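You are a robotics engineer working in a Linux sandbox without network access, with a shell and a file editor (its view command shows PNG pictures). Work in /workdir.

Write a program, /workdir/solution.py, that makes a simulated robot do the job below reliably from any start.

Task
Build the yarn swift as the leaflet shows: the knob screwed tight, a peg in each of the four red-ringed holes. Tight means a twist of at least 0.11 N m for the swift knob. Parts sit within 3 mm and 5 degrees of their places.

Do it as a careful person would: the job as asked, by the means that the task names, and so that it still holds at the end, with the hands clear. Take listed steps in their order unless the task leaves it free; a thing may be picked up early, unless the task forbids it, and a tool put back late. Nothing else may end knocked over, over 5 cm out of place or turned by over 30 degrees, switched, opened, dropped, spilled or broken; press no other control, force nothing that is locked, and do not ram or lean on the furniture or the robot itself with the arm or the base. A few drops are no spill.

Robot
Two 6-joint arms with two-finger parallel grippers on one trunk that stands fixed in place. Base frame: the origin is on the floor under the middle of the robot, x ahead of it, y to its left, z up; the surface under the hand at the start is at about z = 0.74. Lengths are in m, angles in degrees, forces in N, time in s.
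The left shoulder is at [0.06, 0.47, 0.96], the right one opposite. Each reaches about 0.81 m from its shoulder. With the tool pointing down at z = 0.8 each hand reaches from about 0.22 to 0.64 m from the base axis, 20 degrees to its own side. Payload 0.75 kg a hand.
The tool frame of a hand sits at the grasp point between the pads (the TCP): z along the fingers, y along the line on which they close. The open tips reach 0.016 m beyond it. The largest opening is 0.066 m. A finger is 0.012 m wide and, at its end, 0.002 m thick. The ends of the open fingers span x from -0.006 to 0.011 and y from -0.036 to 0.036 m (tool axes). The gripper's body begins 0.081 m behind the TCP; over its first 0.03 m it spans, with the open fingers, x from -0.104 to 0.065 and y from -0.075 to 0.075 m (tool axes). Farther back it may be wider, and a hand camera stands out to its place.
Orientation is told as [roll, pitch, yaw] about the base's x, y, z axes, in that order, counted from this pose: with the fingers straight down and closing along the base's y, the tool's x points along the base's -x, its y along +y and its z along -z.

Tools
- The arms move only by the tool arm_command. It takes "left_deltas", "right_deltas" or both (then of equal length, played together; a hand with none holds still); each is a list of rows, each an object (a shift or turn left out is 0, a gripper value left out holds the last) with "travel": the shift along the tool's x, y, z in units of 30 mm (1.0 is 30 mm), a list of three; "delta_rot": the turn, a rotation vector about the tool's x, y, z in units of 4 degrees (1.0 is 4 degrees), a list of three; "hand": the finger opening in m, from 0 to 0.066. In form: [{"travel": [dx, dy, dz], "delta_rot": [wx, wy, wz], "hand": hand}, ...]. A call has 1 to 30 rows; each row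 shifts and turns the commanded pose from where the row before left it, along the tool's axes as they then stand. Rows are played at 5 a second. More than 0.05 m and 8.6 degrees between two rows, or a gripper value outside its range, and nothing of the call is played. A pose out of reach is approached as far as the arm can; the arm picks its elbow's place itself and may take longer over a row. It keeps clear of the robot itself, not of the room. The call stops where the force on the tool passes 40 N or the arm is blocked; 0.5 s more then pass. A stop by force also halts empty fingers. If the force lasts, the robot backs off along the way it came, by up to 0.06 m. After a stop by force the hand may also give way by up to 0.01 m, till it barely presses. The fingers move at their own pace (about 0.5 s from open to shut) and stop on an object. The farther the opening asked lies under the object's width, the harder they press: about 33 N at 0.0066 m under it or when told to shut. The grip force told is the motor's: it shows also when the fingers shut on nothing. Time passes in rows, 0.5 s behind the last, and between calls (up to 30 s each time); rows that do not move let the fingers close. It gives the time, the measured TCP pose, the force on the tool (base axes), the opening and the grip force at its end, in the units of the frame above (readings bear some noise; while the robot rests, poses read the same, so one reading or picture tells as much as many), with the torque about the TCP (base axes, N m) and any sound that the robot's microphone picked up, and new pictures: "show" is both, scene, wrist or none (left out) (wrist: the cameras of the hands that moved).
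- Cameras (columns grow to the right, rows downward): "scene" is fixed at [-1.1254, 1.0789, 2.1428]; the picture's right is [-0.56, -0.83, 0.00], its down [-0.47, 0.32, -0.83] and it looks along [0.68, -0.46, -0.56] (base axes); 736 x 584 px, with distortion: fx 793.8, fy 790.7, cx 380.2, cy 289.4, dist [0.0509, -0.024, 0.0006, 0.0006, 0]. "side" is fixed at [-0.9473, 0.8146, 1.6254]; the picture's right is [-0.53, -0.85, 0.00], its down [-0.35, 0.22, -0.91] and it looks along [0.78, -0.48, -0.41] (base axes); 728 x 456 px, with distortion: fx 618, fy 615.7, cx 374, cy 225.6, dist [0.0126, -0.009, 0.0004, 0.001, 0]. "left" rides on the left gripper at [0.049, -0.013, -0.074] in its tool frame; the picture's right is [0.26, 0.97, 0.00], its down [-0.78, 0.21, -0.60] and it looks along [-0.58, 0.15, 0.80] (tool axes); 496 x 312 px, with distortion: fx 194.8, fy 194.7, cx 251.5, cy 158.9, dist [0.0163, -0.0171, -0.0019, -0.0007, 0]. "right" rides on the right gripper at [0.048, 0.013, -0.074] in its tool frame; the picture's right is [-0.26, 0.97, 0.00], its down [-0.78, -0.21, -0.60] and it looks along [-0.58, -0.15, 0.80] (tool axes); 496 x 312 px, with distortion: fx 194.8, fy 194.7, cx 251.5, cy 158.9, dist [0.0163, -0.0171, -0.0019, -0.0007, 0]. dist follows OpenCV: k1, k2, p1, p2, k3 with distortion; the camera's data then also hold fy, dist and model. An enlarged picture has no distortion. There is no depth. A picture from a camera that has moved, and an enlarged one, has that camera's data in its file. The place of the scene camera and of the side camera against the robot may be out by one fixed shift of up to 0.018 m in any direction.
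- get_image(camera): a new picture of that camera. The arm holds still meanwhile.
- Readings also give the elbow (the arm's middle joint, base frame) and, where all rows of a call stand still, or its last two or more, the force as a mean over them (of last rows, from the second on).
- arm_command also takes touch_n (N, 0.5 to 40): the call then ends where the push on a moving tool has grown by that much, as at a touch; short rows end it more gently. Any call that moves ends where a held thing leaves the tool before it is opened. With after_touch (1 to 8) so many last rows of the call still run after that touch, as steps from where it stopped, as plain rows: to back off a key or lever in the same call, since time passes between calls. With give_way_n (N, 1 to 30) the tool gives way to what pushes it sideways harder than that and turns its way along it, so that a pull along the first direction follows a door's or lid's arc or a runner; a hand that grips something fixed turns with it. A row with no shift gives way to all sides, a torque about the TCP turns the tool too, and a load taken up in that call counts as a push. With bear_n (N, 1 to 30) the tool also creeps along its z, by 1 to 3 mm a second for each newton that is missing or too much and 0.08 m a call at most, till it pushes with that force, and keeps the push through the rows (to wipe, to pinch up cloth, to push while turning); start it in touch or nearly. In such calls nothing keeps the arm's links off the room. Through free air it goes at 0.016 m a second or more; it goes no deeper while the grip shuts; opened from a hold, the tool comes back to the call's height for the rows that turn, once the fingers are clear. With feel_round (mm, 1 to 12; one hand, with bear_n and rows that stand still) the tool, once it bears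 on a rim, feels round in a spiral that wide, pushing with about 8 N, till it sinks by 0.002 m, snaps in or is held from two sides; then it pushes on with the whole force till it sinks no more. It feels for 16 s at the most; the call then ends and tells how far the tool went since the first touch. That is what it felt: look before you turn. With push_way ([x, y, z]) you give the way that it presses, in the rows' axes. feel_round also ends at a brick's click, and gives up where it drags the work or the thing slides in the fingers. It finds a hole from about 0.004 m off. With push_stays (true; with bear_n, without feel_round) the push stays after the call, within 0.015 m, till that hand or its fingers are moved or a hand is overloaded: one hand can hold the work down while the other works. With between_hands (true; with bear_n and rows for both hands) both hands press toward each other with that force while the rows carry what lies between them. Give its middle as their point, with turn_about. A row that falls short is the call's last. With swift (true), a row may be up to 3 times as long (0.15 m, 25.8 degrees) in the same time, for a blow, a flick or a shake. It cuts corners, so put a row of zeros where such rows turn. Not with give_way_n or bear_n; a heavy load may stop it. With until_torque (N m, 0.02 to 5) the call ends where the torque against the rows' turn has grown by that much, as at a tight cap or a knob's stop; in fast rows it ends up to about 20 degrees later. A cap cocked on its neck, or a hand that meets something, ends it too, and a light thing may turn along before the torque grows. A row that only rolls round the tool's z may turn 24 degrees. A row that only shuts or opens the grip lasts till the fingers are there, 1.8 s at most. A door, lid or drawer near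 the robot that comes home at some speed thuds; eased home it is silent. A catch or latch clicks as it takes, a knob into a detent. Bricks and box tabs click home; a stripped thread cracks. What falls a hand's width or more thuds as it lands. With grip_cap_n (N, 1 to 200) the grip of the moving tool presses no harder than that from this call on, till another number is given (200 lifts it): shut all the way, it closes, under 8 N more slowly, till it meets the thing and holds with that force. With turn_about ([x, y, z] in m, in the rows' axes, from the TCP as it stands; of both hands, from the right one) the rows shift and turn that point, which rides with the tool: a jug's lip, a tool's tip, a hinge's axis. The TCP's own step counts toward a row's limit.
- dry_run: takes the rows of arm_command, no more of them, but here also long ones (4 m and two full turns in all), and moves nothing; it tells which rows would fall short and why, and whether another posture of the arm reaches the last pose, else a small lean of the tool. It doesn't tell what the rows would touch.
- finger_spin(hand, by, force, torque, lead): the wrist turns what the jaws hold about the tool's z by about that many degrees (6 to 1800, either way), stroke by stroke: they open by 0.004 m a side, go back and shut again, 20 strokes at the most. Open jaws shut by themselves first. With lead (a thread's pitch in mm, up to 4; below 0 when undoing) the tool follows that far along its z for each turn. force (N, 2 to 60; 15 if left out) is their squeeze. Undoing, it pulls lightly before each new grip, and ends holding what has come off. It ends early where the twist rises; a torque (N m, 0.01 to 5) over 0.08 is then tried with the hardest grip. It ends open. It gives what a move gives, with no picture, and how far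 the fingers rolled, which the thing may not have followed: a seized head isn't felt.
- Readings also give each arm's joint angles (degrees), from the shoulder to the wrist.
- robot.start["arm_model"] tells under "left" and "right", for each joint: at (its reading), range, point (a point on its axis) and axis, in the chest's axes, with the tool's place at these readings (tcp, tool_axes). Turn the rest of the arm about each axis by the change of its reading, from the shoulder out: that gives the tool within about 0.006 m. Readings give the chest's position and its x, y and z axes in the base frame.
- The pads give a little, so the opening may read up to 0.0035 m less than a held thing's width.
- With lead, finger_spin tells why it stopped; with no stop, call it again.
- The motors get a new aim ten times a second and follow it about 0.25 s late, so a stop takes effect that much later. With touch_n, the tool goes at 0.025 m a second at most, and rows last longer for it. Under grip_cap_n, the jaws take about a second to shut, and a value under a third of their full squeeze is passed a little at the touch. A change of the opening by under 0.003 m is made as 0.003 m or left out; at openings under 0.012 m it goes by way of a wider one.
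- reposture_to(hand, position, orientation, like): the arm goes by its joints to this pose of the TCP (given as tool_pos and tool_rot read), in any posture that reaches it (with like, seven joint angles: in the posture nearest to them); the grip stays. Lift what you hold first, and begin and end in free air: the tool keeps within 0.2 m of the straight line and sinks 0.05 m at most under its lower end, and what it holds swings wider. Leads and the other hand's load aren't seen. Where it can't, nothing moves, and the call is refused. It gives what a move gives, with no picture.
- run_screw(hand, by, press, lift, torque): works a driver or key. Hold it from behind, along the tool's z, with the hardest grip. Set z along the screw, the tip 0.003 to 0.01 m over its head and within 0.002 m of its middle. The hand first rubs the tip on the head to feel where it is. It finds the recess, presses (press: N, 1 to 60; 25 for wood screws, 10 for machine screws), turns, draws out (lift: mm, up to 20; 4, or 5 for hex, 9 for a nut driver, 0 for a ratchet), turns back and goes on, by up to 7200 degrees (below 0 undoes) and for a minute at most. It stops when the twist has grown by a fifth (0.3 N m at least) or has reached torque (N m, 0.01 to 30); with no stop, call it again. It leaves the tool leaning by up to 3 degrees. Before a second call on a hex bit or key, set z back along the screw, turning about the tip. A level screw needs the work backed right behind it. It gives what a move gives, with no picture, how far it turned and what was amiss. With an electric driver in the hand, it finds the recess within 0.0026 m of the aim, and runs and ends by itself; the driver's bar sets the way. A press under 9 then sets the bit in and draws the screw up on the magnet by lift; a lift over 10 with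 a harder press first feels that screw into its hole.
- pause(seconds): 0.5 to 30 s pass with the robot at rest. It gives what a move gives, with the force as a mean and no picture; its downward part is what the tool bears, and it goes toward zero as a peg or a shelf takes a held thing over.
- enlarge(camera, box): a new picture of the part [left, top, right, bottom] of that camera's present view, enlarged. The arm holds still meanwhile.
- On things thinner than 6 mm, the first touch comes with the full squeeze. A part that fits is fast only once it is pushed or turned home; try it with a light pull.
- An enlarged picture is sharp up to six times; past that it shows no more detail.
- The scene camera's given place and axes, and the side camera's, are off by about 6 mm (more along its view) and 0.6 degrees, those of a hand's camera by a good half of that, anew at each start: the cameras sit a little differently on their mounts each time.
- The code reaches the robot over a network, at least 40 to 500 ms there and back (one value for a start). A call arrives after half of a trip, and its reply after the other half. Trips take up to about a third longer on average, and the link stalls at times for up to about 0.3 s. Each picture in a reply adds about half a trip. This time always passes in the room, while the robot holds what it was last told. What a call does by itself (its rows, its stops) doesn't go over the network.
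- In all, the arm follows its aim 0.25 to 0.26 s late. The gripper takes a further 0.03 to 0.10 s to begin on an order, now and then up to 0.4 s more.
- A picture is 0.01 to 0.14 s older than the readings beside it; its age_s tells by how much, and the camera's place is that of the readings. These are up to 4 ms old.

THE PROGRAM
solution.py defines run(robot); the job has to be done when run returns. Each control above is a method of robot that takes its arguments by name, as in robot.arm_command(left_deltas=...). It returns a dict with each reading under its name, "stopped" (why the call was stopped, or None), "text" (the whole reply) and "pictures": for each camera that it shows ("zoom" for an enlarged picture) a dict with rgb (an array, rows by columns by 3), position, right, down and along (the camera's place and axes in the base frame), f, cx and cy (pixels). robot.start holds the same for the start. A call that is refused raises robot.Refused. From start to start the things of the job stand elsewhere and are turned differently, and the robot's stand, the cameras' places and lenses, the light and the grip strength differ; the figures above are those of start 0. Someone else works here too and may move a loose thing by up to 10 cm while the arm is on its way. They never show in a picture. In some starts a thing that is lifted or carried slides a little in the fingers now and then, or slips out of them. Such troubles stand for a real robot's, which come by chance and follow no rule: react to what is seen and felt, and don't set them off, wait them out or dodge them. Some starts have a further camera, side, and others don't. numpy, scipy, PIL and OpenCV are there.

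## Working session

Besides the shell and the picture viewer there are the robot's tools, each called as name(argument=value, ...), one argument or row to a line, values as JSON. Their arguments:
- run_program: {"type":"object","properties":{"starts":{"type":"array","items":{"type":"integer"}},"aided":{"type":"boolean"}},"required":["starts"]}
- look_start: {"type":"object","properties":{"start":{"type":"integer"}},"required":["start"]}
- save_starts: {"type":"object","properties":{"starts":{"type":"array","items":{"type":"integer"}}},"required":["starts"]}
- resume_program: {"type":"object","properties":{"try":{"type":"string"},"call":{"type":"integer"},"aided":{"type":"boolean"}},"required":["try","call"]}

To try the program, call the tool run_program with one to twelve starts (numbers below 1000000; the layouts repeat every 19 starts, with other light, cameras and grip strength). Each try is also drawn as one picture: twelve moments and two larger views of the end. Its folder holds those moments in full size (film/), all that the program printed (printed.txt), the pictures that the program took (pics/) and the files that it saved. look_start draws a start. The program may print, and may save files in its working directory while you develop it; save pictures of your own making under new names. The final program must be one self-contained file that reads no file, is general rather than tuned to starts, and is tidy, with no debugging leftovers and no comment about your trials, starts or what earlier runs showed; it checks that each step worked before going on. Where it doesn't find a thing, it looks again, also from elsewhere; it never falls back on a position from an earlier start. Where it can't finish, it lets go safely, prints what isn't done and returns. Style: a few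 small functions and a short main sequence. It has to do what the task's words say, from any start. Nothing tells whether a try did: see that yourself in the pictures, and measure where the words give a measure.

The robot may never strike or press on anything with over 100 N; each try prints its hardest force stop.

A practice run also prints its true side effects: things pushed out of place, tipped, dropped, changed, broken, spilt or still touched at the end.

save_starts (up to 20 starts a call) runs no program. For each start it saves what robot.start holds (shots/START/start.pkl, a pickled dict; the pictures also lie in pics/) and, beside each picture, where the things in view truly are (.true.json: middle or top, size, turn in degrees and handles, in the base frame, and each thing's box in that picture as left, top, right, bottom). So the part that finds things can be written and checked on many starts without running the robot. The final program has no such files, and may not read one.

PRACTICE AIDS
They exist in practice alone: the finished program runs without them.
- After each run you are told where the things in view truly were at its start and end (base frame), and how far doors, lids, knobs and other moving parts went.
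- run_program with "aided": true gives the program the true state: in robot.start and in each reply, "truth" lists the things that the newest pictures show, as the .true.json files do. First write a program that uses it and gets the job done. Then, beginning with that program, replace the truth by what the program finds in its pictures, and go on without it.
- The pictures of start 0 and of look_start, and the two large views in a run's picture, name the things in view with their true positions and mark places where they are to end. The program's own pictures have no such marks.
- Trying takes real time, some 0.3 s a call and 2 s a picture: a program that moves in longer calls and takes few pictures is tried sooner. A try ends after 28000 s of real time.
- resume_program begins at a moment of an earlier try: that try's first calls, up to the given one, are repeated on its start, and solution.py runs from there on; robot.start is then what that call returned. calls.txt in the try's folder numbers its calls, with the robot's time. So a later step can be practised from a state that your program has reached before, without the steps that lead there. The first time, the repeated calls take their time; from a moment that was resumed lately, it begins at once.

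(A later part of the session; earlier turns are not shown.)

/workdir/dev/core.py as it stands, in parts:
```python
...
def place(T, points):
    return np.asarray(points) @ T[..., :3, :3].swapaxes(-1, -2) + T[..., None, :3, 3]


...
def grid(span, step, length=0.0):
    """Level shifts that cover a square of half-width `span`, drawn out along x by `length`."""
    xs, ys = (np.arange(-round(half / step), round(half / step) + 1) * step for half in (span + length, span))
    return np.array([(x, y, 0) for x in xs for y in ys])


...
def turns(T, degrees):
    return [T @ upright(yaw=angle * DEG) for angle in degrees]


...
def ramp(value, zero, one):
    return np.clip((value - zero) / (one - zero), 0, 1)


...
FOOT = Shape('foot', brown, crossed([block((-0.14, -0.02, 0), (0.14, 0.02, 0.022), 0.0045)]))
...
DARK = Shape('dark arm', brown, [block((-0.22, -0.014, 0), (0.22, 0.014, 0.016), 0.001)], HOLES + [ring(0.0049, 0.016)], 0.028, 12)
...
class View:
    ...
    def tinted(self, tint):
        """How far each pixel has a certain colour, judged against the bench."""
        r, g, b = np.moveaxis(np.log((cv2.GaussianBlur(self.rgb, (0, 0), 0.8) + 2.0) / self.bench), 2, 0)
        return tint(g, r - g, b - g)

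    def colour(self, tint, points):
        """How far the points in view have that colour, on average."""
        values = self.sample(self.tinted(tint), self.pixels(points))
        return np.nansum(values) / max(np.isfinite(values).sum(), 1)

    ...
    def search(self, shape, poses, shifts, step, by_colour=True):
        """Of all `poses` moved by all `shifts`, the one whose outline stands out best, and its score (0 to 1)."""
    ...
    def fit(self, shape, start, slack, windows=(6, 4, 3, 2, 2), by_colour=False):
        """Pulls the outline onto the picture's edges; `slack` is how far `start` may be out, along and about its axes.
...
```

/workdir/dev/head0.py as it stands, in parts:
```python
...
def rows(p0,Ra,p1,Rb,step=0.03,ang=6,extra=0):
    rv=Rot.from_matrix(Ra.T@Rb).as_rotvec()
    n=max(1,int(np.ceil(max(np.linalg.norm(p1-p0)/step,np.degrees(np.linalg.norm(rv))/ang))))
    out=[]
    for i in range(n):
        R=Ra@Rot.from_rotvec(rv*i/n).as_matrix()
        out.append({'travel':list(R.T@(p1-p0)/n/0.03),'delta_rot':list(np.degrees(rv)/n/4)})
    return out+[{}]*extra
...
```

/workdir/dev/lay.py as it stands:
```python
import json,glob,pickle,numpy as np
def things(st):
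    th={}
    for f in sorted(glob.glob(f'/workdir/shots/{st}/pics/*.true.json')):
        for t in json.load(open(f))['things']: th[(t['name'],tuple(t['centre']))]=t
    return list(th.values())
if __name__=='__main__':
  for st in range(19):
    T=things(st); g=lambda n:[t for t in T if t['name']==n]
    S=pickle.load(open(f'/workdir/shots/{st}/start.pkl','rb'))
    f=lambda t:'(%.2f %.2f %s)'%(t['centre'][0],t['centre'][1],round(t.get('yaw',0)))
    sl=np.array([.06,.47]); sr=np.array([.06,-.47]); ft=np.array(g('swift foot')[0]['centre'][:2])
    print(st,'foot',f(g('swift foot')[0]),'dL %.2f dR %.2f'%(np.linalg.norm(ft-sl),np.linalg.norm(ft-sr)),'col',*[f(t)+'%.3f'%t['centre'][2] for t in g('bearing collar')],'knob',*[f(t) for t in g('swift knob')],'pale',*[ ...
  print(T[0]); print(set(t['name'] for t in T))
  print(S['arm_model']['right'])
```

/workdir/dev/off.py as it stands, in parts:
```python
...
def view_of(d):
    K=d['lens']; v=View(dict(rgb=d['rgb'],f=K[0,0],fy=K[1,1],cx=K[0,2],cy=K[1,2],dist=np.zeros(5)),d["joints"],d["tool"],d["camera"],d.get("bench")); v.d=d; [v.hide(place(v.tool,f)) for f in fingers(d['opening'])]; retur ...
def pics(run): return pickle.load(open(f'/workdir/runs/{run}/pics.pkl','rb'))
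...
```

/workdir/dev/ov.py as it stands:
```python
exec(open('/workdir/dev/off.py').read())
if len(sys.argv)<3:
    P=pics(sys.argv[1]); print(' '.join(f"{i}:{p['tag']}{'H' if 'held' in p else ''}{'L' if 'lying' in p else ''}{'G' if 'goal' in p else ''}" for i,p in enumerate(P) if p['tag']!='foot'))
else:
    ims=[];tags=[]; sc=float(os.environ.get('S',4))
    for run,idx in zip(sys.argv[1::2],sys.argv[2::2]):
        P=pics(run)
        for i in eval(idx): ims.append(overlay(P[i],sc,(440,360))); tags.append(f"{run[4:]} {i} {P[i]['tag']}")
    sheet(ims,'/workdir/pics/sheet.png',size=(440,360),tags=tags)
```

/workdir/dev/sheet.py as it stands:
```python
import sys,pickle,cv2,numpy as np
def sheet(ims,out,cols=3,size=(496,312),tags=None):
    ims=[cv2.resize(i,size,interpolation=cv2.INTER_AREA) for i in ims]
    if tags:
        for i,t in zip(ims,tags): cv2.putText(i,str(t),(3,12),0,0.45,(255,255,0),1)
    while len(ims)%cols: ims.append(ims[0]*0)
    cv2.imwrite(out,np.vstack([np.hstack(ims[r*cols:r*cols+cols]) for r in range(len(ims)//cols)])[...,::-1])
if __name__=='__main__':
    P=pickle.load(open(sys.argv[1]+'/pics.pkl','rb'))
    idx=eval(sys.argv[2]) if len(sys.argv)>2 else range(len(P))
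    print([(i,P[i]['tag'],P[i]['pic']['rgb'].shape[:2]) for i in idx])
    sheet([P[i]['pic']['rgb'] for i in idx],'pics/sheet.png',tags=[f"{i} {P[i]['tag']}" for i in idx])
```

run_program(
  starts=[80,81,82,88,89,90,91,92,93,94,95,96],
)

```text
start 80: the program ran to its end; ended at 1365 s after 845 calls; force stops 0; side effects: none; picture: runs/048_start80/film.png
truly, at the start (base frame, m): swift foot middle [0.53, 0.079, 0.775], turned 148.0 degrees; bearing collar middle [0.58, -0.159, 0.75], turned 157.0 degrees; pale swift arm middle [0.595, 0.382, 0.754], turned -1.0 degrees; dark swift arm middle [0.596, 0.448, 0.754], turned -1.0 degrees; yarn peg middle [0.425, -0.327, 0.803], turned -91.0 degrees; yarn peg middle [0.485, -0.329, 0.803], turned -91.0 degrees; yarn peg middle [0.545, -0.33, 0.803], turned -91.0 degrees; yarn peg middle [0.605, -0.331, 0.803], turned -91.0 degrees; swift knob middle [0.559, -0.239, 0.757], turned 164.0 degrees; peg tray middle [0.516, -0.294, 0.752], turned -91.0 degrees
truly, at the end (base frame, m): swift foot middle [0.424, -0.029, 0.775], turned 136.0 degrees; bearing collar middle [0.425, -0.029, 0.772], turned -67.0 degrees; pale swift arm middle [0.424, -0.028, 0.79], turned 46.0 degrees; dark swift arm middle [0.424, -0.028, 0.79], turned -43.0 degrees; yarn peg middle [0.534, -0.131, 0.837], turned -5.0 degrees; yarn peg middle [0.529, 0.079, 0.837], turned 79.0 degrees; yarn peg middle [0.314, 0.074, 0.837], turned 170.0 degrees; yarn peg middle [0.319, -0.136, 0.837], turned -135.0 degrees; swift knob middle [0.424, -0.029, 0.811], turned 120.0 degrees; pink napkin middle [0.455, 0.781, 0.76], its own corners [[0.452, 0.769, 0.74], [0.441, 0.728, 0.741], [0.515, 0.724, 0.741], [0.478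, 0.856, 0.741]], 20% lying open; long tray middle [0.595, 0.415, 0.745], turned -91.0 degrees; peg tray middle [0.519, -0.295, 0.752], turned -91.0 degrees

start 81: the program ran to its end; ended at 1357 s after 804 calls; force stops 0; side effects: none; picture: runs/048_start81/film.png
truly, at the start (base frame, m): swift foot middle [0.555, 0.07, 0.775], turned 28.0 degrees; bearing collar middle [0.571, -0.178, 0.75], turned 149.0 degrees; pale swift arm middle [0.598, 0.345, 0.754], turned 0.0 degrees; dark swift arm middle [0.598, 0.411, 0.754], turned 0.0 degrees; yarn peg middle [0.421, -0.393, 0.803], turned -82.0 degrees; yarn peg middle [0.48, -0.385, 0.803], turned -82.0 degrees; yarn peg middle [0.54, -0.377, 0.803], turned -82.0 degrees; yarn peg middle [0.599, -0.369, 0.803], turned -82.0 degrees; swift knob middle [0.479, -0.176, 0.751], turned 71.0 degrees; peg tray middle [0.505, -0.346, 0.752], turned -82.0 degrees
truly, at the end (base frame, m): swift foot middle [0.417, -0.027, 0.775], turned -177.0 degrees; bearing collar middle [0.417, -0.026, 0.772], turned 144.0 degrees; pale swift arm middle [0.416, -0.026, 0.79], turned -176.0 degrees; dark swift arm middle [0.417, -0.026, 0.79], turned 94.0 degrees; yarn peg middle [0.427, -0.176, 0.837], turned -30.0 degrees; yarn peg middle [0.566, -0.016, 0.837], turned 37.0 degrees; yarn peg middle [0.406, 0.123, 0.837], turned 128.0 degrees; yarn peg middle [0.267, -0.037, 0.837], turned -176.0 degrees; swift knob middle [0.417, -0.027, 0.811], turned -153.0 degrees; peg tray middle [0.507, -0.346, 0.752], turned -82.0 degrees; long tray middle [0.598, 0.378, 0.745], turned -90.0 degrees

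start 82: the program ran to its end; ended at 1409 s after 801 calls; force stops 0; side effects: none; picture: runs/048_start82/film.png
truly, at the start (base frame, m): swift foot middle [0.515, 0.048, 0.775], turned -54.0 degrees; bearing collar middle [0.515, -0.204, 0.75], turned 86.0 degrees; pale swift arm middle [0.582, 0.36, 0.754], turned -6.0 degrees; dark swift arm middle [0.588, 0.426, 0.754], turned -6.0 degrees; yarn peg middle [0.441, -0.391, 0.803], turned -84.0 degrees; yarn peg middle [0.5, -0.385, 0.803], turned -84.0 degrees; yarn peg middle [0.56, -0.378, 0.803], turned -84.0 degrees; yarn peg middle [0.619, -0.371, 0.803], turned -84.0 degrees; swift knob middle [0.483, -0.289, 0.757], turned 35.0 degrees; peg tray middle [0.526, -0.346, 0.752], turned -84.0 degrees
truly, at the end (base frame, m): swift foot middle [0.417, -0.031, 0.775], turned -47.0 degrees; bearing collar middle [0.417, -0.031, 0.772], turned -143.0 degrees; pale swift arm middle [0.417, -0.031, 0.79], turned 43.0 degrees; dark swift arm middle [0.417, -0.031, 0.79], turned -46.0 degrees; yarn peg middle [0.521, -0.139, 0.837], turned -13.0 degrees; yarn peg middle [0.526, 0.072, 0.837], turned 77.0 degrees; yarn peg middle [0.313, 0.078, 0.837], turned 167.0 degrees; yarn peg middle [0.307, -0.134, 0.837], turned -132.0 degrees; swift knob middle [0.417, -0.031, 0.811], turned -2.0 degrees; peg tray middle [0.529, -0.346, 0.752], turned -83.0 degrees; long tray middle [0.585, 0.393, 0.745], turned -96.0 degrees

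start 88: the program ran to its end; ended at 1515 s after 895 calls; force stops 0; side effects: none; picture: runs/048_start88/film.png
truly, at the start (base frame, m): swift foot middle [0.424, -0.012, 0.775], turned -54.0 degrees; bearing collar middle [0.415, -0.248, 0.75], turned -120.0 degrees; pale swift arm middle [0.484, 0.352, 0.754], turned 6.0 degrees; dark swift arm middle [0.478, 0.418, 0.754], turned 6.0 degrees; yarn peg middle [0.32, -0.425, 0.803], turned -94.0 degrees; yarn peg middle [0.379, -0.429, 0.803], turned -94.0 degrees; yarn peg middle [0.439, -0.433, 0.803], turned -94.0 degrees; yarn peg middle [0.499, -0.437, 0.803], turned -94.0 degrees; swift knob middle [0.325, -0.346, 0.757], turned -66.0 degrees; peg tray middle [0.412, -0.396, 0.752], turned -94.0 degrees; long tray middle [0.481, 0.385, 0.745], turned -84.0 degrees
truly, at the end (base frame, m): swift foot middle [0.418, -0.033, 0.775], turned -97.0 degrees; bearing collar middle [0.419, -0.032, 0.772], turned -6.0 degrees; pale swift arm middle [0.418, -0.032, 0.79], turned -6.0 degrees; dark swift arm middle [0.418, -0.032, 0.79], turned -95.0 degrees; yarn peg middle [0.568, -0.048, 0.837], turned 24.0 degrees; yarn peg middle [0.432, 0.117, 0.837], turned 121.0 degrees; yarn peg middle [0.269, -0.016, 0.837], turned -153.0 degrees; yarn peg middle [0.405, -0.182, 0.837], turned -95.0 degrees; swift knob middle [0.418, -0.033, 0.811], turned -116.0 degrees; pink napkin middle [0.355, 0.731, 0.76], its own corners [[0.352, 0.719, 0.74], [0.341, 0.678, 0.741], [0.415, 0.674, 0.741], [0.378, 0.806, 0.741]], 20% lying open; peg tray middle [0.413, -0.396, 0.752], turned -94.0 degrees; long tray middle [0.481, 0.385, 0.745], turned -84.0 degrees; yellow napkin middle [0.545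, 0.688, 0.754], its own corners [[0.605, 0.779, 0.752], [0.556, 0.724, 0.741], [0.474, 0.578, 0.742], [0.518, 0.753, 0.741]], 29% lying open

start 89: the program ran to its end; ended at 1837 s after 967 calls; force stops 0; side effects: none; picture: runs/048_start89/film.png
truly, at the start (base frame, m): swift foot middle [0.387, 0.078, 0.775], turned 103.0 degrees; bearing collar middle [0.29, -0.231, 0.75], turned 61.0 degrees; pale swift arm middle [0.445, 0.336, 0.754], turned 4.0 degrees; dark swift arm middle [0.441, 0.402, 0.754], turned 4.0 degrees; yarn peg middle [0.287, -0.44, 0.803], turned -84.0 degrees; yarn peg middle [0.346, -0.434, 0.803], turned -84.0 degrees; yarn peg middle [0.406, -0.427, 0.803], turned -84.0 degrees; yarn peg middle [0.466, -0.421, 0.803], turned -84.0 degrees; swift knob middle [0.39, -0.223, 0.751], turned 71.0 degrees; peg tray middle [0.373, -0.396, 0.752], turned -84.0 degrees; long tray middle [0.443, 0.369, 0.745], turned -86.0 degrees
truly, at the end (base frame, m): swift foot middle [0.418, -0.028, 0.775], turned 38.0 degrees; bearing collar middle [0.418, -0.028, 0.772], turned 132.0 degrees; pale swift arm middle [0.418, -0.027, 0.79], turned -53.0 degrees; dark swift arm middle [0.418, -0.027, 0.79], turned -142.0 degrees; yarn peg middle [0.509, -0.147, 0.837], turned -19.0 degrees; yarn peg middle [0.536, 0.065, 0.837], turned 73.0 degrees; yarn peg middle [0.327, 0.092, 0.837], turned 163.0 degrees; yarn peg middle [0.3, -0.12, 0.837], turned -151.0 degrees; swift knob middle [0.418, -0.028, 0.811], turned -21.0 degrees; peg tray middle [0.373, -0.394, 0.752], turned -84.0 degrees; pink napkin middle [0.305, 0.731, 0.76], its own corners [[0.302, 0.719, 0.74], [0.291, 0.678, 0.741], [0.365, 0.674, 0.741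], [0.328, 0.806, 0.741]], 20% lying open; long tray middle [0.443, 0.369, 0.745], turned -86.0 degrees; yellow napkin middle [0.495, 0.688, 0.754], its own corners [[0.555, 0.779, 0.752], [0.506, 0.724, 0.741], [0.424, 0.578, 0.742], [0.468, 0.753, 0.741]], 29% lying open
Trouble: the fingers have missed.

start 90: the program ran to its end; ended at 1440 s after 824 calls; force stops 0; side effects: none; picture: runs/048_start90/film.png
truly, at the start (base frame, m): swift foot middle [0.501, 0.08, 0.775], turned 167.0 degrees; bearing collar middle [0.451, -0.319, 0.756], turned 63.0 degrees; pale swift arm middle [0.57, 0.406, 0.754], turned -12.0 degrees; dark swift arm middle [0.583, 0.471, 0.754], turned -12.0 degrees; yarn peg middle [0.436, -0.396, 0.803], turned -86.0 degrees; yarn peg middle [0.496, -0.392, 0.803], turned -86.0 degrees; yarn peg middle [0.556, -0.388, 0.803], turned -86.0 degrees; yarn peg middle [0.616, -0.384, 0.803], turned -86.0 degrees; swift knob middle [0.515, -0.333, 0.757], turned -149.0 degrees; peg tray middle [0.523, -0.355, 0.752], turned -86.0 degrees
truly, at the end (base frame, m): swift foot middle [0.424, -0.03, 0.775], turned -122.0 degrees; bearing collar middle [0.424, -0.03, 0.772], turned 36.0 degrees; pale swift arm middle [0.424, -0.029, 0.79], turned 147.0 degrees; dark swift arm middle [0.424, -0.029, 0.79], turned 57.0 degrees; yarn peg middle [0.55, -0.111, 0.837], turned 7.0 degrees; yarn peg middle [0.505, 0.096, 0.837], turned 91.0 degrees; yarn peg middle [0.298, 0.052, 0.837], turned -178.0 degrees; yarn peg middle [0.342, -0.155, 0.837], turned -123.0 degrees; swift knob middle [0.424, -0.03, 0.811], turned 69.0 degrees; pink napkin middle [0.455, 0.781, 0.76], its own corners [[0.452, 0.769, 0.74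], [0.441, 0.728, 0.741], [0.515, 0.724, 0.741], [0.478, 0.856, 0.741]], 20% lying open; peg tray middle [0.525, -0.355, 0.752], turned -86.0 degrees; long tray middle [0.577, 0.438, 0.745], turned -102.0 degrees

start 91: the program ran to its end; ended at 1365 s after 829 calls; force stops 0; side effects: none; picture: runs/048_start91/film.png
truly, at the start (base frame, m): swift foot middle [0.521, 0.031, 0.775], turned 170.0 degrees; bearing collar middle [0.394, -0.243, 0.75], turned 74.0 degrees; pale swift arm middle [0.521, 0.35, 0.754], turned -3.0 degrees; dark swift arm middle [0.524, 0.416, 0.754], turned -3.0 degrees; yarn peg middle [0.372, -0.432, 0.803], turned -90.0 degrees; yarn peg middle [0.432, -0.431, 0.803], turned -90.0 degrees; yarn peg middle [0.492, -0.431, 0.803], turned -90.0 degrees; yarn peg middle [0.552, -0.431, 0.803], turned -90.0 degrees; swift knob middle [0.452, -0.251, 0.751], turned 66.0 degrees; peg tray middle [0.461, -0.396, 0.752], turned -90.0 degrees; long tray middle [0.522, 0.383, 0.745], turned -93.0 degrees
truly, at the end (base frame, m): swift foot middle [0.414, -0.029, 0.775], turned -19.0 degrees; bearing collar middle [0.414, -0.029, 0.772], turned 90.0 degrees; pale swift arm middle [0.414, -0.029, 0.79], turned -110.0 degrees; dark swift arm middle [0.414, -0.029, 0.79], turned 161.0 degrees; yarn peg middle [0.556, -0.077, 0.837], turned 17.0 degrees; yarn peg middle [0.464, 0.112, 0.837], turned 104.0 degrees; yarn peg middle [0.272, 0.019, 0.837], turned -165.0 degrees; yarn peg middle [0.364, -0.17, 0.837], turned -108.0 degrees; swift knob middle [0.414, -0.029, 0.811], turned -54.0 degrees; pink napkin middle [0.405, 0.731, 0.76], its own corners [[0.402, 0.719, 0.74], [0.391, 0.677, 0.741], [0.465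, 0.674, 0.741], [0.428, 0.806, 0.741]], 20% lying open; peg tray middle [0.461, -0.396, 0.752], turned -90.0 degrees; long tray middle [0.522, 0.383, 0.745], turned -93.0 degrees; yellow napkin middle [0.595, 0.688, 0.754], its own corners [[0.655, 0.779, 0.752], [0.606, 0.724, 0.741], [0.524, 0.578, 0.742], [0.568, 0.753, 0.741]], 29% lying open

start 92: the program ran to its end; ended at 1783 s after 882 calls; force stops 0; side effects: none; picture: runs/048_start92/film.png
truly, at the start (base frame, m): swift foot middle [0.49, 0.005, 0.775], turned 92.0 degrees; bearing collar middle [0.481, -0.321, 0.756], turned 113.0 degrees; pale swift arm middle [0.55, 0.309, 0.754], turned 5.0 degrees; dark swift arm middle [0.544, 0.374, 0.754], turned 5.0 degrees; yarn peg middle [0.395, -0.412, 0.803], turned -93.0 degrees; yarn peg middle [0.455, -0.415, 0.803], turned -93.0 degrees; yarn peg middle [0.515, -0.418, 0.803], turned -93.0 degrees; yarn peg middle [0.575, -0.42, 0.803], turned -93.0 degrees; swift knob middle [0.368, -0.222, 0.751], turned -80.0 degrees; peg tray middle [0.486, -0.381, 0.752], turned -93.0 degrees; long tray middle [0.547, 0.342, 0.745], turned -85.0 degrees
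truly, at the end (base frame, m): swift foot middle [0.417, -0.025, 0.775], turned 48.0 degrees; bearing collar middle [0.417, -0.025, 0.772], turned 28.0 degrees; pale swift arm middle [0.417, -0.025, 0.79], turned 48.0 degrees; dark swift arm middle [0.417, -0.025, 0.79], turned -43.0 degrees; yarn peg middle [0.526, -0.127, 0.837], turned -10.0 degrees; yarn peg middle [0.517, 0.086, 0.837], turned 84.0 degrees; yarn peg middle [0.307, 0.078, 0.837], turned 173.0 degrees; yarn peg middle [0.316, -0.136, 0.837], turned -127.0 degrees; swift knob middle [0.417, -0.025, 0.811], turned -77.0 degrees; peg tray middle [0.486, -0.381, 0.752], turned -93.0 degrees; long tray middle [0.547, 0.342, 0.745], turned -85.0 degrees
Trouble: the collar is not where it was.

start 93: the program ran to its end; ended at 799 s after 332 calls; force stops 0; side effects: none; picture: runs/048_start93/film.png
truly, at the start (base frame, m): swift foot middle [0.467, -0.003, 0.775], turned 86.0 degrees; bearing collar middle [0.446, -0.324, 0.756], turned 29.0 degrees; pale swift arm middle [0.497, 0.376, 0.754], turned 10.0 degrees; dark swift arm middle [0.486, 0.441, 0.754], turned 10.0 degrees; yarn peg middle [0.33, -0.389, 0.803], turned -81.0 degrees; yarn peg middle [0.389, -0.379, 0.803], turned -81.0 degrees; yarn peg middle [0.449, -0.369, 0.803], turned -81.0 degrees; yarn peg middle [0.508, -0.359, 0.803], turned -81.0 degrees; swift knob middle [0.303, -0.317, 0.757], turned 26.0 degrees; peg tray middle [0.413, -0.339, 0.752], turned -81.0 degrees
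truly, at the end (base frame, m): swift foot middle [0.415, -0.036, 0.775], turned 57.0 degrees; bearing collar middle [0.414, -0.036, 0.772], turned 159.0 degrees; pale swift arm middle [0.414, -0.036, 0.79], turned -11.0 degrees; dark swift arm middle [0.486, 0.441, 0.754], turned 10.0 degrees; yarn peg middle [0.33, -0.389, 0.803], turned -81.0 degrees; yarn peg middle [0.39, -0.379, 0.803], turned -81.0 degrees; yarn peg middle [0.449, -0.369, 0.803], turned -81.0 degrees; yarn peg middle [0.508, -0.359, 0.803], turned -81.0 degrees; swift knob middle [0.303, -0.317, 0.757], turned 26.0 degrees; peg tray middle [0.413, -0.339, 0.752], turned -81.0 degrees; long tray middle [0.492, 0.408, 0.745], turned -80.0 degrees; yellow napkin middle [0.544, 0.738, 0.754], its own corners [[0.605, 0.829, 0.752], [0.556, 0.774, 0.741], [0.474, 0.629, 0.742], [0.518, 0.803, 0.741]], 29% lying open
Trouble: the dark arm is not in sight.
Trouble: the dark arm is not in sight.
Trouble: the dark arm is not in sight.
Trouble: the dark arm is not in sight.
Trouble: the dark arm is not in sight.
Trouble: the dark arm is not in sight.
Not done: dark arm, joint, knob, peg 1, peg 2, peg 3, peg 4, last look

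start 94: the program ran to its end; ended at 1922 s after 927 calls; force stops 0; side effects: none; picture: runs/048_start94/film.png
truly, at the start (base frame, m): swift foot middle [0.41, 0.1, 0.775], turned 33.0 degrees; bearing collar middle [0.408, -0.169, 0.75], turned -8.0 degrees; pale swift arm middle [0.431, 0.375, 0.754], turned 2.0 degrees; dark swift arm middle [0.429, 0.441, 0.754], turned 2.0 degrees; yarn peg middle [0.276, -0.372, 0.803], turned -83.0 degrees; yarn peg middle [0.335, -0.364, 0.803], turned -83.0 degrees; yarn peg middle [0.395, -0.356, 0.803], turned -83.0 degrees; yarn peg middle [0.454, -0.348, 0.803], turned -83.0 degrees; swift knob middle [0.338, -0.283, 0.757], turned 125.0 degrees; peg tray middle [0.36, -0.325, 0.752], turned -83.0 degrees; long tray middle [0.43, 0.408, 0.745], turned -88.0 degrees
truly, at the end (base frame, m): swift foot middle [0.422, -0.029, 0.775], turned -143.0 degrees; bearing collar middle [0.422, -0.029, 0.772], turned 3.0 degrees; pale swift arm middle [0.421, -0.029, 0.79], turned 38.0 degrees; dark swift arm middle [0.422, -0.029, 0.79], turned -52.0 degrees; yarn peg middle [0.515, -0.147, 0.837], turned -17.0 degrees; yarn peg middle [0.54, 0.063, 0.837], turned 73.0 degrees; yarn peg middle [0.329, 0.089, 0.837], turned 165.0 degrees; yarn peg middle [0.303, -0.121, 0.837], turned -143.0 degrees; swift knob middle [0.422, -0.029, 0.811], turned 35.0 degrees; long tray middle [0.43, 0.408, 0.745], turned -88.0 degrees; pink napkin middle [0.305, 0.781, 0.76], its own corners [[0.302, 0.769, 0.74], [0.291, 0.728, 0.741], [0.365, 0.724, 0.741], [0.328, 0.856, 0.741]], 20% lying open; peg tray middle [0.361, -0.324, 0.752], turned -82.0 degrees; yellow napkin middle [0.494, 0.738, 0.754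], its own corners [[0.555, 0.829, 0.752], [0.506, 0.774, 0.741], [0.424, 0.629, 0.742], [0.468, 0.803, 0.741]], 29% lying open
Trouble: the left arm stopped in row 14 (left hand): the held thing left the tool; the commanded pose is now the measured one.
Trouble: the left arm stopped in row 3 (left hand): the held thing left the tool; the commanded pose is now the measured one.

start 95: the program ran to its end; ended at 1425 s after 816 calls; force stops 0; side effects: none; picture: runs/048_start95/film.png
truly, at the start (base frame, m): swift foot middle [0.417, 0.089, 0.775], turned -92.0 degrees; bearing collar middle [0.508, -0.151, 0.75], turned -64.0 degrees; pale swift arm middle [0.531, 0.39, 0.754], turned 10.0 degrees; dark swift arm middle [0.52, 0.455, 0.754], turned 10.0 degrees; yarn peg middle [0.381, -0.359, 0.803], turned -86.0 degrees; yarn peg middle [0.441, -0.355, 0.803], turned -86.0 degrees; yarn peg middle [0.501, -0.351, 0.803], turned -86.0 degrees; yarn peg middle [0.561, -0.347, 0.803], turned -86.0 degrees; swift knob middle [0.408, -0.162, 0.751], turned 153.0 degrees; peg tray middle [0.469, -0.318, 0.752], turned -86.0 degrees
truly, at the end (base frame, m): swift foot middle [0.42, -0.031, 0.775], turned -148.0 degrees; bearing collar middle [0.42, -0.031, 0.772], turned 108.0 degrees; pale swift arm middle [0.42, -0.03, 0.79], turned 31.0 degrees; dark swift arm middle [0.42, -0.03, 0.79], turned -58.0 degrees; yarn peg middle [0.499, -0.158, 0.837], turned -25.0 degrees; yarn peg middle [0.549, 0.046, 0.837], turned 66.0 degrees; yarn peg middle [0.34, 0.097, 0.837], turned 158.0 degrees; yarn peg middle [0.29, -0.107, 0.837], turned -148.0 degrees; swift knob middle [0.42, -0.031, 0.811], turned 128.0 degrees; pink napkin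 middle [0.405, 0.781, 0.76], its own corners [[0.402, 0.769, 0.74], [0.391, 0.727, 0.741], [0.465, 0.724, 0.741], [0.428, 0.856, 0.741]], 20% lying open; long tray middle [0.525, 0.423, 0.745], turned -80.0 degrees; peg tray middle [0.468, -0.318, 0.752], turned -86.0 degrees; yellow napkin middle [0.595, 0.738, 0.754], its own corners [[0.655, 0.829, 0.752], [0.606, 0.774, 0.741], [0.524, 0.628, 0.742], [0.568, 0.803, 0.741]], 29% lying open

start 96: the program ran to its end; ended at 1355 s after 825 calls; force stops 0; side effects: none; picture: runs/048_start96/film.png
truly, at the start (base frame, m): swift foot middle [0.507, 0.117, 0.775], turned -79.0 degrees; bearing collar middle [0.531, -0.304, 0.756], turned -66.0 degrees; pale swift arm middle [0.551, 0.409, 0.754], turned 6.0 degrees; dark swift arm middle [0.545, 0.475, 0.754], turned 6.0 degrees; yarn peg middle [0.392, -0.366, 0.803], turned -86.0 degrees; yarn peg middle [0.452, -0.361, 0.803], turned -86.0 degrees; yarn peg middle [0.511, -0.357, 0.803], turned -86.0 degrees; yarn peg middle [0.571, -0.353, 0.803], turned -86.0 degrees; swift knob middle [0.529, -0.174, 0.751], turned 52.0 degrees; peg tray middle [0.479, -0.324, 0.752], turned -86.0 degrees
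truly, at the end (base frame, m): swift foot middle [0.421, -0.031, 0.775], turned -79.0 degrees; bearing collar middle [0.421, -0.031, 0.772], turned -174.0 degrees; pale swift arm middle [0.421, -0.031, 0.79], turned 12.0 degrees; dark swift arm middle [0.421, -0.031, 0.79], turned -78.0 degrees; yarn peg middle [0.451, -0.178, 0.837], turned -44.0 degrees; yarn peg middle [0.567, 0.001, 0.837], turned 46.0 degrees; yarn peg middle [0.39, 0.116, 0.837], turned 134.0 degrees; yarn peg middle [0.274, -0.063, 0.837], turned -168.0 degrees; swift knob middle [0.421, -0.031, 0.811], turned 25.0 degrees; pink napkin middle [0.405, 0.781, 0.76], its own corners [[0.402, 0.769, 0.74], [0.391, 0.727, 0.741], [0.465, 0.724, 0.741], [0.428, 0.856, 0.741]], 20% lying open; long tray middle [0.548, 0.442, 0.745], turned -84.0 degrees; peg tray middle [0.479, -0.324, 0.752], turned -86.0 degrees; yellow napkin middle [0.595, 0.738, 0.754], its own corners [[0.655, 0.829, 0.752], [0.606, 0.774, 0.741], [0.524, 0.628, 0.742], [0.568, 0.803, 0.741]], 29% lying open
```

```bash
cd /workdir; grep -v '^   ' runs/048_start93/log.txt | awk '/== pale/,0' | cut -c1-150 | head -50; python3 dev/ov.py 048_start93
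```

```text
== pale arm 102.7 282.1 284
foot at 0.9 0.9 [418.5 -37.  740. ] yaw -32.7 tilt [ 0. -0.] [ 0.1 -0.1  0. ]
find pale arm 0.89 [501.6 372.3 744. ] yaw 10.0 tilt [0. 0.]
lying pale arm 0.81 [493.7 373.1 751.8] yaw 9.9 tilt [0.1 0. ]
face 0.41
lying pale arm 0.83 [495.8 373.3 749.3] yaw 9.9 tilt [0.1 0.1]
held pale arm 0.8 [-0.34 -0.96 -1.  ] [-0.22 -0.15  0.05] [-9.9 -1.  23.2]
held pale arm 0.73 [ 2.86  0.31 -4.24] [ 0.08  1.84 -0.36] [-11.4  -0.6  28.1]
foot at 0.76 0.77 [418.1 -36.6 740. ] yaw -32.8 tilt [0. 0.] [-0.4  0.4  0. ]
held pale arm 0.61 [-0.4  -0.21  0.47] [-0.    0.14 -0.02] [-11.2  -0.8  27.6]
SEAT pale arm nudge 0 left 0.7 off [-0.37 -0.7 ] F 2.4
== dark arm 418.8 287.3 435
lying pale arm 0.61 [418.3 -37.6 782.1] yaw -11.4 tilt [ 0. -0.]
foot at 0.84 0.84 [419.1 -37.9 740. ] yaw -32.7 tilt [0. 0.] [ 1.  -1.3  0. ]
find dark arm 0.38 [487.7 437.5 744. ] yaw 9.5 tilt [0. 0.]
find dark arm 0.46 [490.  439.7 744. ] yaw 9.5 tilt [0. 0.]
find dark arm 0.28 [396.5 -28.  744. ] yaw -28.0 tilt [0. 0.]
find dark arm 0.42 [489.5 438.3 744. ] yaw 10.0 tilt [0. 0.]
find dark arm 0.24 [353.9 -10.4 744. ] yaw -15.5 tilt [0. 0.]
find dark arm 0.21 [426.2  33.9 744. ] yaw 58.0 tilt [0. 0.]
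TROUBLE the dark arm is not in sight 465.1
lying pale arm 0.63 [418.2 -37.8 782.1] yaw -11.4 tilt [-0. -0.]
foot at 0.76 0.76 [419.3 -38.2 740. ] yaw -32.7 tilt [ 0. -0.] [ 0.2 -0.3  0. ]
find dark arm 0.38 [489.7 437.8 744. ] yaw 9.5 tilt [0. 0.]
find dark arm 0.44 [490.2 438.3 744. ] yaw 9.5 tilt [0. 0.]
find dark arm 0.29 [396.5 -28.  744. ] yaw -28.0 tilt [0. 0.]
find dark arm 0.42 [489.5 438.3 744. ] yaw 10.0 tilt [0. 0.]
find dark arm 0.23 [438.1 -32.1 744. ] yaw 50.5 tilt [0. 0.]
find dark arm 0.21 [427.3  35.6 744. ] yaw 58.0 tilt [0. 0.]
TROUBLE the dark arm is not in sight 527.8
lying pale arm 0.62 [418.2 -37.9 782.2] yaw -11.5 tilt [-0.  0.]
foot at 0.78 0.77 [419.5 -38.4 740. ] yaw -32.7 tilt [ 0. -0.] [ 0.2 -0.2  0. ]
find dark arm 0.34 [487.7 437.5 744. ] yaw 10.0 tilt [0. 0.]
find dark arm 0.49 [490.  439.7 744. ] yaw 9.5 tilt [0. 0.]
find dark arm 0.29 [396.5 -28.  744. ] yaw -28.0 tilt [0. 0.]
find dark arm 0.42 [489.5 438.3 744. ] yaw 10.0 tilt [0. 0.]
find dark arm 0.28 [517.6 -51.1 744. ] yaw -11.0 tilt [0. 0.]
find dark arm 0.2 [426.2  33.9 744. ] yaw 58.0 tilt [0. 0.]
TROUBLE the dark arm is not in sight 592.8
lying pale arm 0.63 [418.3 -38.  782.2] yaw -11.5 tilt [0. 0.]
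foot at 0.78 0.78 [419.4 -38.4 740. ] yaw -32.7 tilt [ 0. -0.] [-0.1  0.   0. ]
find dark arm 0.35 [489.7 437.8 744. ] yaw 10.0 tilt [0. 0.]
find dark arm 0.47 [490.4 437.7 744. ] yaw 10.0 tilt [0. 0.]
find dark arm 0.28 [397.5 -26.3 744. ] yaw -28.5 tilt [0. 0.]
find dark arm 0.43 [489.5 438.3 744. ] yaw 10.0 tilt [0. 0.]
find dark arm 0.25 [515.3 -51.8 744. ] yaw -11.5 tilt [0. 0.]
find dark arm 0.21 [421.2  37.1 744. ] yaw 59.5 tilt [0. 0.]
TROUBLE the dark arm is not in sight 659.2
lying pale arm 0.61 [418.1 -37.7 782.3] yaw -11.4 tilt [ 0. -0.]
foot at 0.78 0.78 [419.3 -38.2 740. ] yaw -32.7 tilt [ 0. -0.] [-0.1  0.2  0. ]
10:collar 11:collar 12:collar 13:collar 14:collar 15:collar 16:collar 17:collar 18:collar 19:collarL 20:collarL 21:collarL 22:collarL 23:collarH 24:collarHLG 25:collarH 26:pale armL 27:pale armL 28:pale armL 29:pale armL 30:pale armH 31:pale armHLG 32:pale armH 33:dark armL 34:dark armL 35:dark armL 36:dark armL 37:dark armL 38:dark armL 39:dark armL 40:dark armL 41:dark armL 42:dark armL 43:dark armL 44:dark armL 45:dark armL 46:dark armL 47:dark armL 48:dark armL 49:dark armL 50:dark armL 51:dark armL 52:dark armL 53:dark armL 54:dark armL 55:dark armL 56:dark armL 57:dark armL 58:dark armL 59:dark armL 60:dark armL 61:dark armL 62:dark armL 63:dark armL 64:dark armL 65:dark armL 66:dark armL 67:dark armL 68:dark armL 69:dark armL 70:dark armL 71:dark armL 72:dark armL 73:dark armL 74:dark armL
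```

View /workdir/runs/048_start93/film.png

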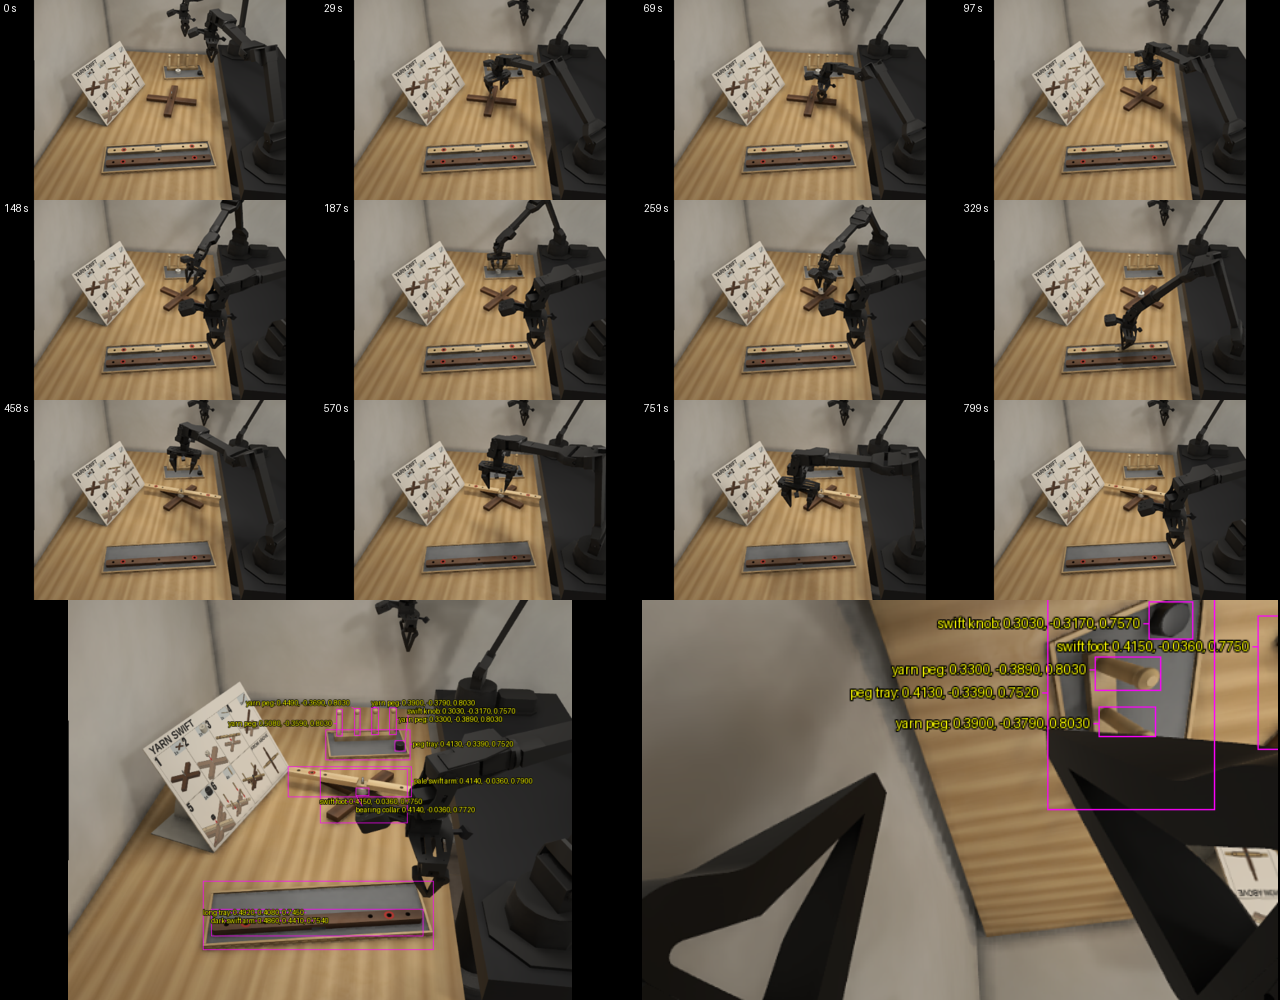

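```bash
cd /workdir && cat dev/off.py; cat > dev/t38.py <<'EOF'
exec(open('/workdir/dev/off.py').read())
P=pics('048_start93'); rows=[]
for i in (34,35,37):
    v=view_of(P[i]); t=np.clip(v.tinted(brown),0,1)
    rows.append(np.hstack([v.rgb,np.dstack([t*255]*3).astype(np.uint8)]))
    T=P[i]['lying'][1]
    for name,pts in (('top',grid(0.006,0.003,0.08)+(0,0,0.02)),('tray',grid(0.006,0.003,0.08)+(0,-0.05,0.003))):
        print(i,name,[round(float(v.colour(f,place(T,pts))),2) for f in (lambda l,r,b:l,lambda l,r,b:r,lambda l,r,b:b)],v.bench)
cv2.imwrite('/workdir/pics/sheet.png',np.vstack(rows)[:,:,::-1])
EOF
python3 dev/t38.py
```

```text
"""offline helpers"""
import sys,pickle,json,glob,os; sys.path.insert(0,'/workdir/dev')
exec(open('/workdir/dev/core.py').read())
from sheet import sheet
from lay import things
np.set_printoptions(precision=2,suppress=True,linewidth=220)
def mm(T): return np.round(T[:3,3]*1000,1)
def desc(T): return f'{mm(T)} yaw {heading(T) / DEG:.1f} tilt {np.degrees(T[:2, 2] * np.sign(T[2, 2])).round(1)}'
def view_of(d):
    K=d['lens']; v=View(dict(rgb=d['rgb'],f=K[0,0],fy=K[1,1],cx=K[0,2],cy=K[1,2],dist=np.zeros(5)),d["joints"],d["tool"],d["camera"],d.get("bench")); v.d=d; [v.hide(place(v.tool,f)) for f in fingers(d['opening'])]; return v
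def pics(run): return pickle.load(open(f'/workdir/runs/{run}/pics.pkl','rb'))
def draw(v,shape,T,scale=2,col=(0,255,0),im=None,step=0.002,found=False):
    if im is None: im=cv2.resize(v.rgb.astype(np.uint8),None,fx=scale,fy=scale,interpolation=cv2.INTER_CUBIC)
    U=v.pixels(place(T,shape.outline((np.linalg.inv(T)@v.camera)[:3,3],step)[0]))
    for us,c in ((U,col),)+(((v.edges(shape,T,2)[1],(255,0,255)),) if found else ()):
        for u in us:
            if np.abs(u).max()<1500: cv2.circle(im,tuple(np.round(((u+0.5)*scale-0.5)*16).astype(int).tolist()),10,c,-1,cv2.LINE_AA,4)
    return im
def masked(v):
    im=v.rgb.copy(); cs,_=cv2.findContours(v.free,cv2.RETR_LIST,cv2.CHAIN_APPROX_NONE); cv2.drawContours(im,cs,-1,(255,0,0),1); return im
def tpose(t): return upright((*t['centre'][:2],t['foot_top_z'][0]),t.get('yaw',0)*DEG)
def crop(im,u,w,h,scale=2):
    x,y=((np.array(u)+0.5)*scale).astype(int); im=cv2.copyMakeBorder(im,h,h,w,w,0); return im[y+h//2:y+h//2+h,x+w//2:x+w//2+w].copy()
SH={s.name:s for s in (FOOT,COLLAR,PALE,DARK,KNOB,PEG,RING,SWIFT,TRAY)}
def overlay(d,scale=4,size=(480,400),at=None):
    v=view_of(d); im=cv2.resize((255*(v.rgb/255.)**0.75).astype(np.uint8),None,fx=scale,fy=scale,interpolation=cv2.INTER_CUBIC); c=at
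    for k in ('held','lying'):
        if k in d:
            n,T,_=d[k]; im=draw(v,SH[n],T,scale,im=im,step=0.003); c=v.pixels(place(T,[0,0,0.01]))[0] if c is None else c
    if 'goal' in d:
        for u in v.pixels(place(d['goal'],ring(0.0045,0,count=16))): cv2.circle(im,tuple(((u+.5)*scale-.5).round().astype(int).tolist()),1,(255,0,0),-1)
    return crop(im,(250,120) if c is None else c,*size,scale)
34 top [-0.62, 0.02, 0.21] [163.19 132.    88.5 ]
34 tray [-0.3, -0.2, 0.39] [163.19 132.    88.5 ]
35 top [-0.32, 0.0, 0.23] [163.19 132.    88.5 ]
35 tray [-0.11, -0.21, 0.39] [163.19 132.    88.5 ]
37 top [-0.61, 0.09, 0.13] [163.19 132.    88.5 ]
37 tray [-0.19, -0.21, 0.39] [163.19 132.    88.5 ]
```

View /workdir/pics/sheet.png

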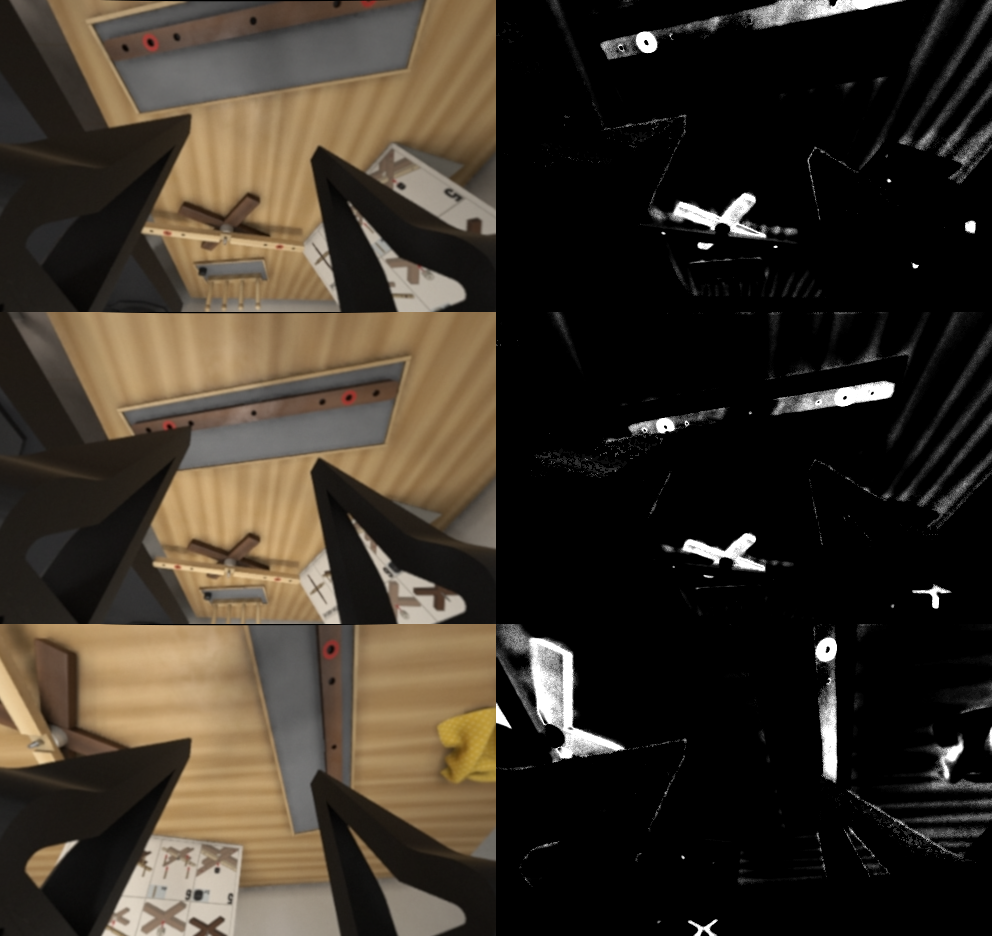

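```bash
cd /workdir && nproc; cat > dev/t39.py <<'EOF'
exec(open('/workdir/dev/off.py').read())
from multiprocessing import Pool
def b2(light, red, blue): return ramp(red + 0.5 * blue, 0.03, 0.11) * ramp(light, -0.1, -0.35) * ramp(light, -1.9, -1.5)
def b3(light, red, blue): return ramp(red + 0.4 * blue, 0.02, 0.1) * ramp(light, -0.05, -0.3) * ramp(light, -1.9, -1.5)
def b4(light, red, blue): return ramp(red + 0.3 * blue, 0.01, 0.09) * ramp(light, -0.1, -0.35) * ramp(light, -1.9, -1.5)
TINTS=(brown,b2,b3,b4)
def one(run):
    try: P=pics(run)
    except Exception: return []
    out=[]
    for kind,shape,step in (('dark arm',DARK,0.006),('foot',FOOT,0.005)):
        idx=[i for i,d in enumerate(P) if d.get('lying',[0])[0]==kind and (kind=='dark arm' and abs(d['lying'][1][2,3]-0.744)<1e-6 or kind=='foot' and d['tag'] in('foot','collar','pale arm') and d['opening']>0.06)]
        for i in idx[:2]:
            v=view_of(P[i]); T=P[i]['lying'][1]
            if kind=='dark arm' and T[1,3]<0.25: continue
            r=[]
            for t in TINTS:
                shape.tint=t; r.append(float(v.search(shape,turns(T,(-1,0,1)),grid(0.004,0.004),step)[0]))
            if kind=='foot':
                for t in TINTS:
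                    shape.tint=t; F,s=v.fit(FOOT,T,(0.005,0.005,1e-4,1e-3,1e-3,0.05),by_colour=True); r.append(float(s))
            out.append((kind,run,i,r))
    return out
runs=sorted(r.split('/')[-1] for k in sys.argv[1:] for r in glob.glob(f'/workdir/runs/{k}_*'))
R=sum(Pool(4).map(one,runs),[])
for kind in('dark arm','foot'):
    A=np.array([r[3] for r in R if r[0]==kind]); print(kind,len(A)); print(np.percentile(A,[0,2,10,50,90],axis=0).T)
    for r in sorted([r for r in R if r[0]==kind],key=lambda r:r[3][0])[:5]: print(r[1],r[2],np.array(r[3]))
EOF
time python3 dev/t39.py 021 022 023 025 034 048
```

```text
2
dark arm 88
[[0.08 0.09 0.36 0.66 0.83]
 [0.13 0.26 0.51 0.88 0.96]
 [0.12 0.2  0.5  0.88 0.96]
 [0.1  0.14 0.5  0.86 0.96]]
034_start83 36 [0.08 0.29 0.22 0.14]
025_start64 36 [0.08 0.13 0.12 0.1 ]
023_start45 36 [0.1  0.16 0.15 0.14]
021_start26 36 [0.13 0.32 0.27 0.21]
022_start45 36 [0.14 0.37 0.35 0.3 ]
foot 142
[[0.59 0.62 0.64 0.68 0.72]
 [0.64 0.66 0.67 0.72 0.76]
 [0.64 0.65 0.67 0.72 0.76]
 [0.63 0.65 0.66 0.71 0.75]
 [0.84 0.85 0.87 0.92 0.95]
 [0.84 0.86 0.88 0.93 0.97]
 [0.84 0.86 0.88 0.93 0.96]
 [0.84 0.86 0.88 0.93 0.96]]
022_start41 9 [0.59 0.66 0.64 0.63 0.89 0.92 0.92 0.91]
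034_start77 9 [0.61 0.66 0.65 0.64 0.86 0.86 0.87 0.87]
021_start30 9 [0.62 0.67 0.67 0.66 0.97 0.97 0.97 0.97]
023_start55 10 [0.62 0.65 0.65 0.65 0.95 0.95 0.95 0.95]
048_start82 9 [0.63 0.68 0.68 0.68 0.89 0.9  0.9  0.9 ]
real	0m23.059s
user	0m36.713s
sys	0m7.082s
```

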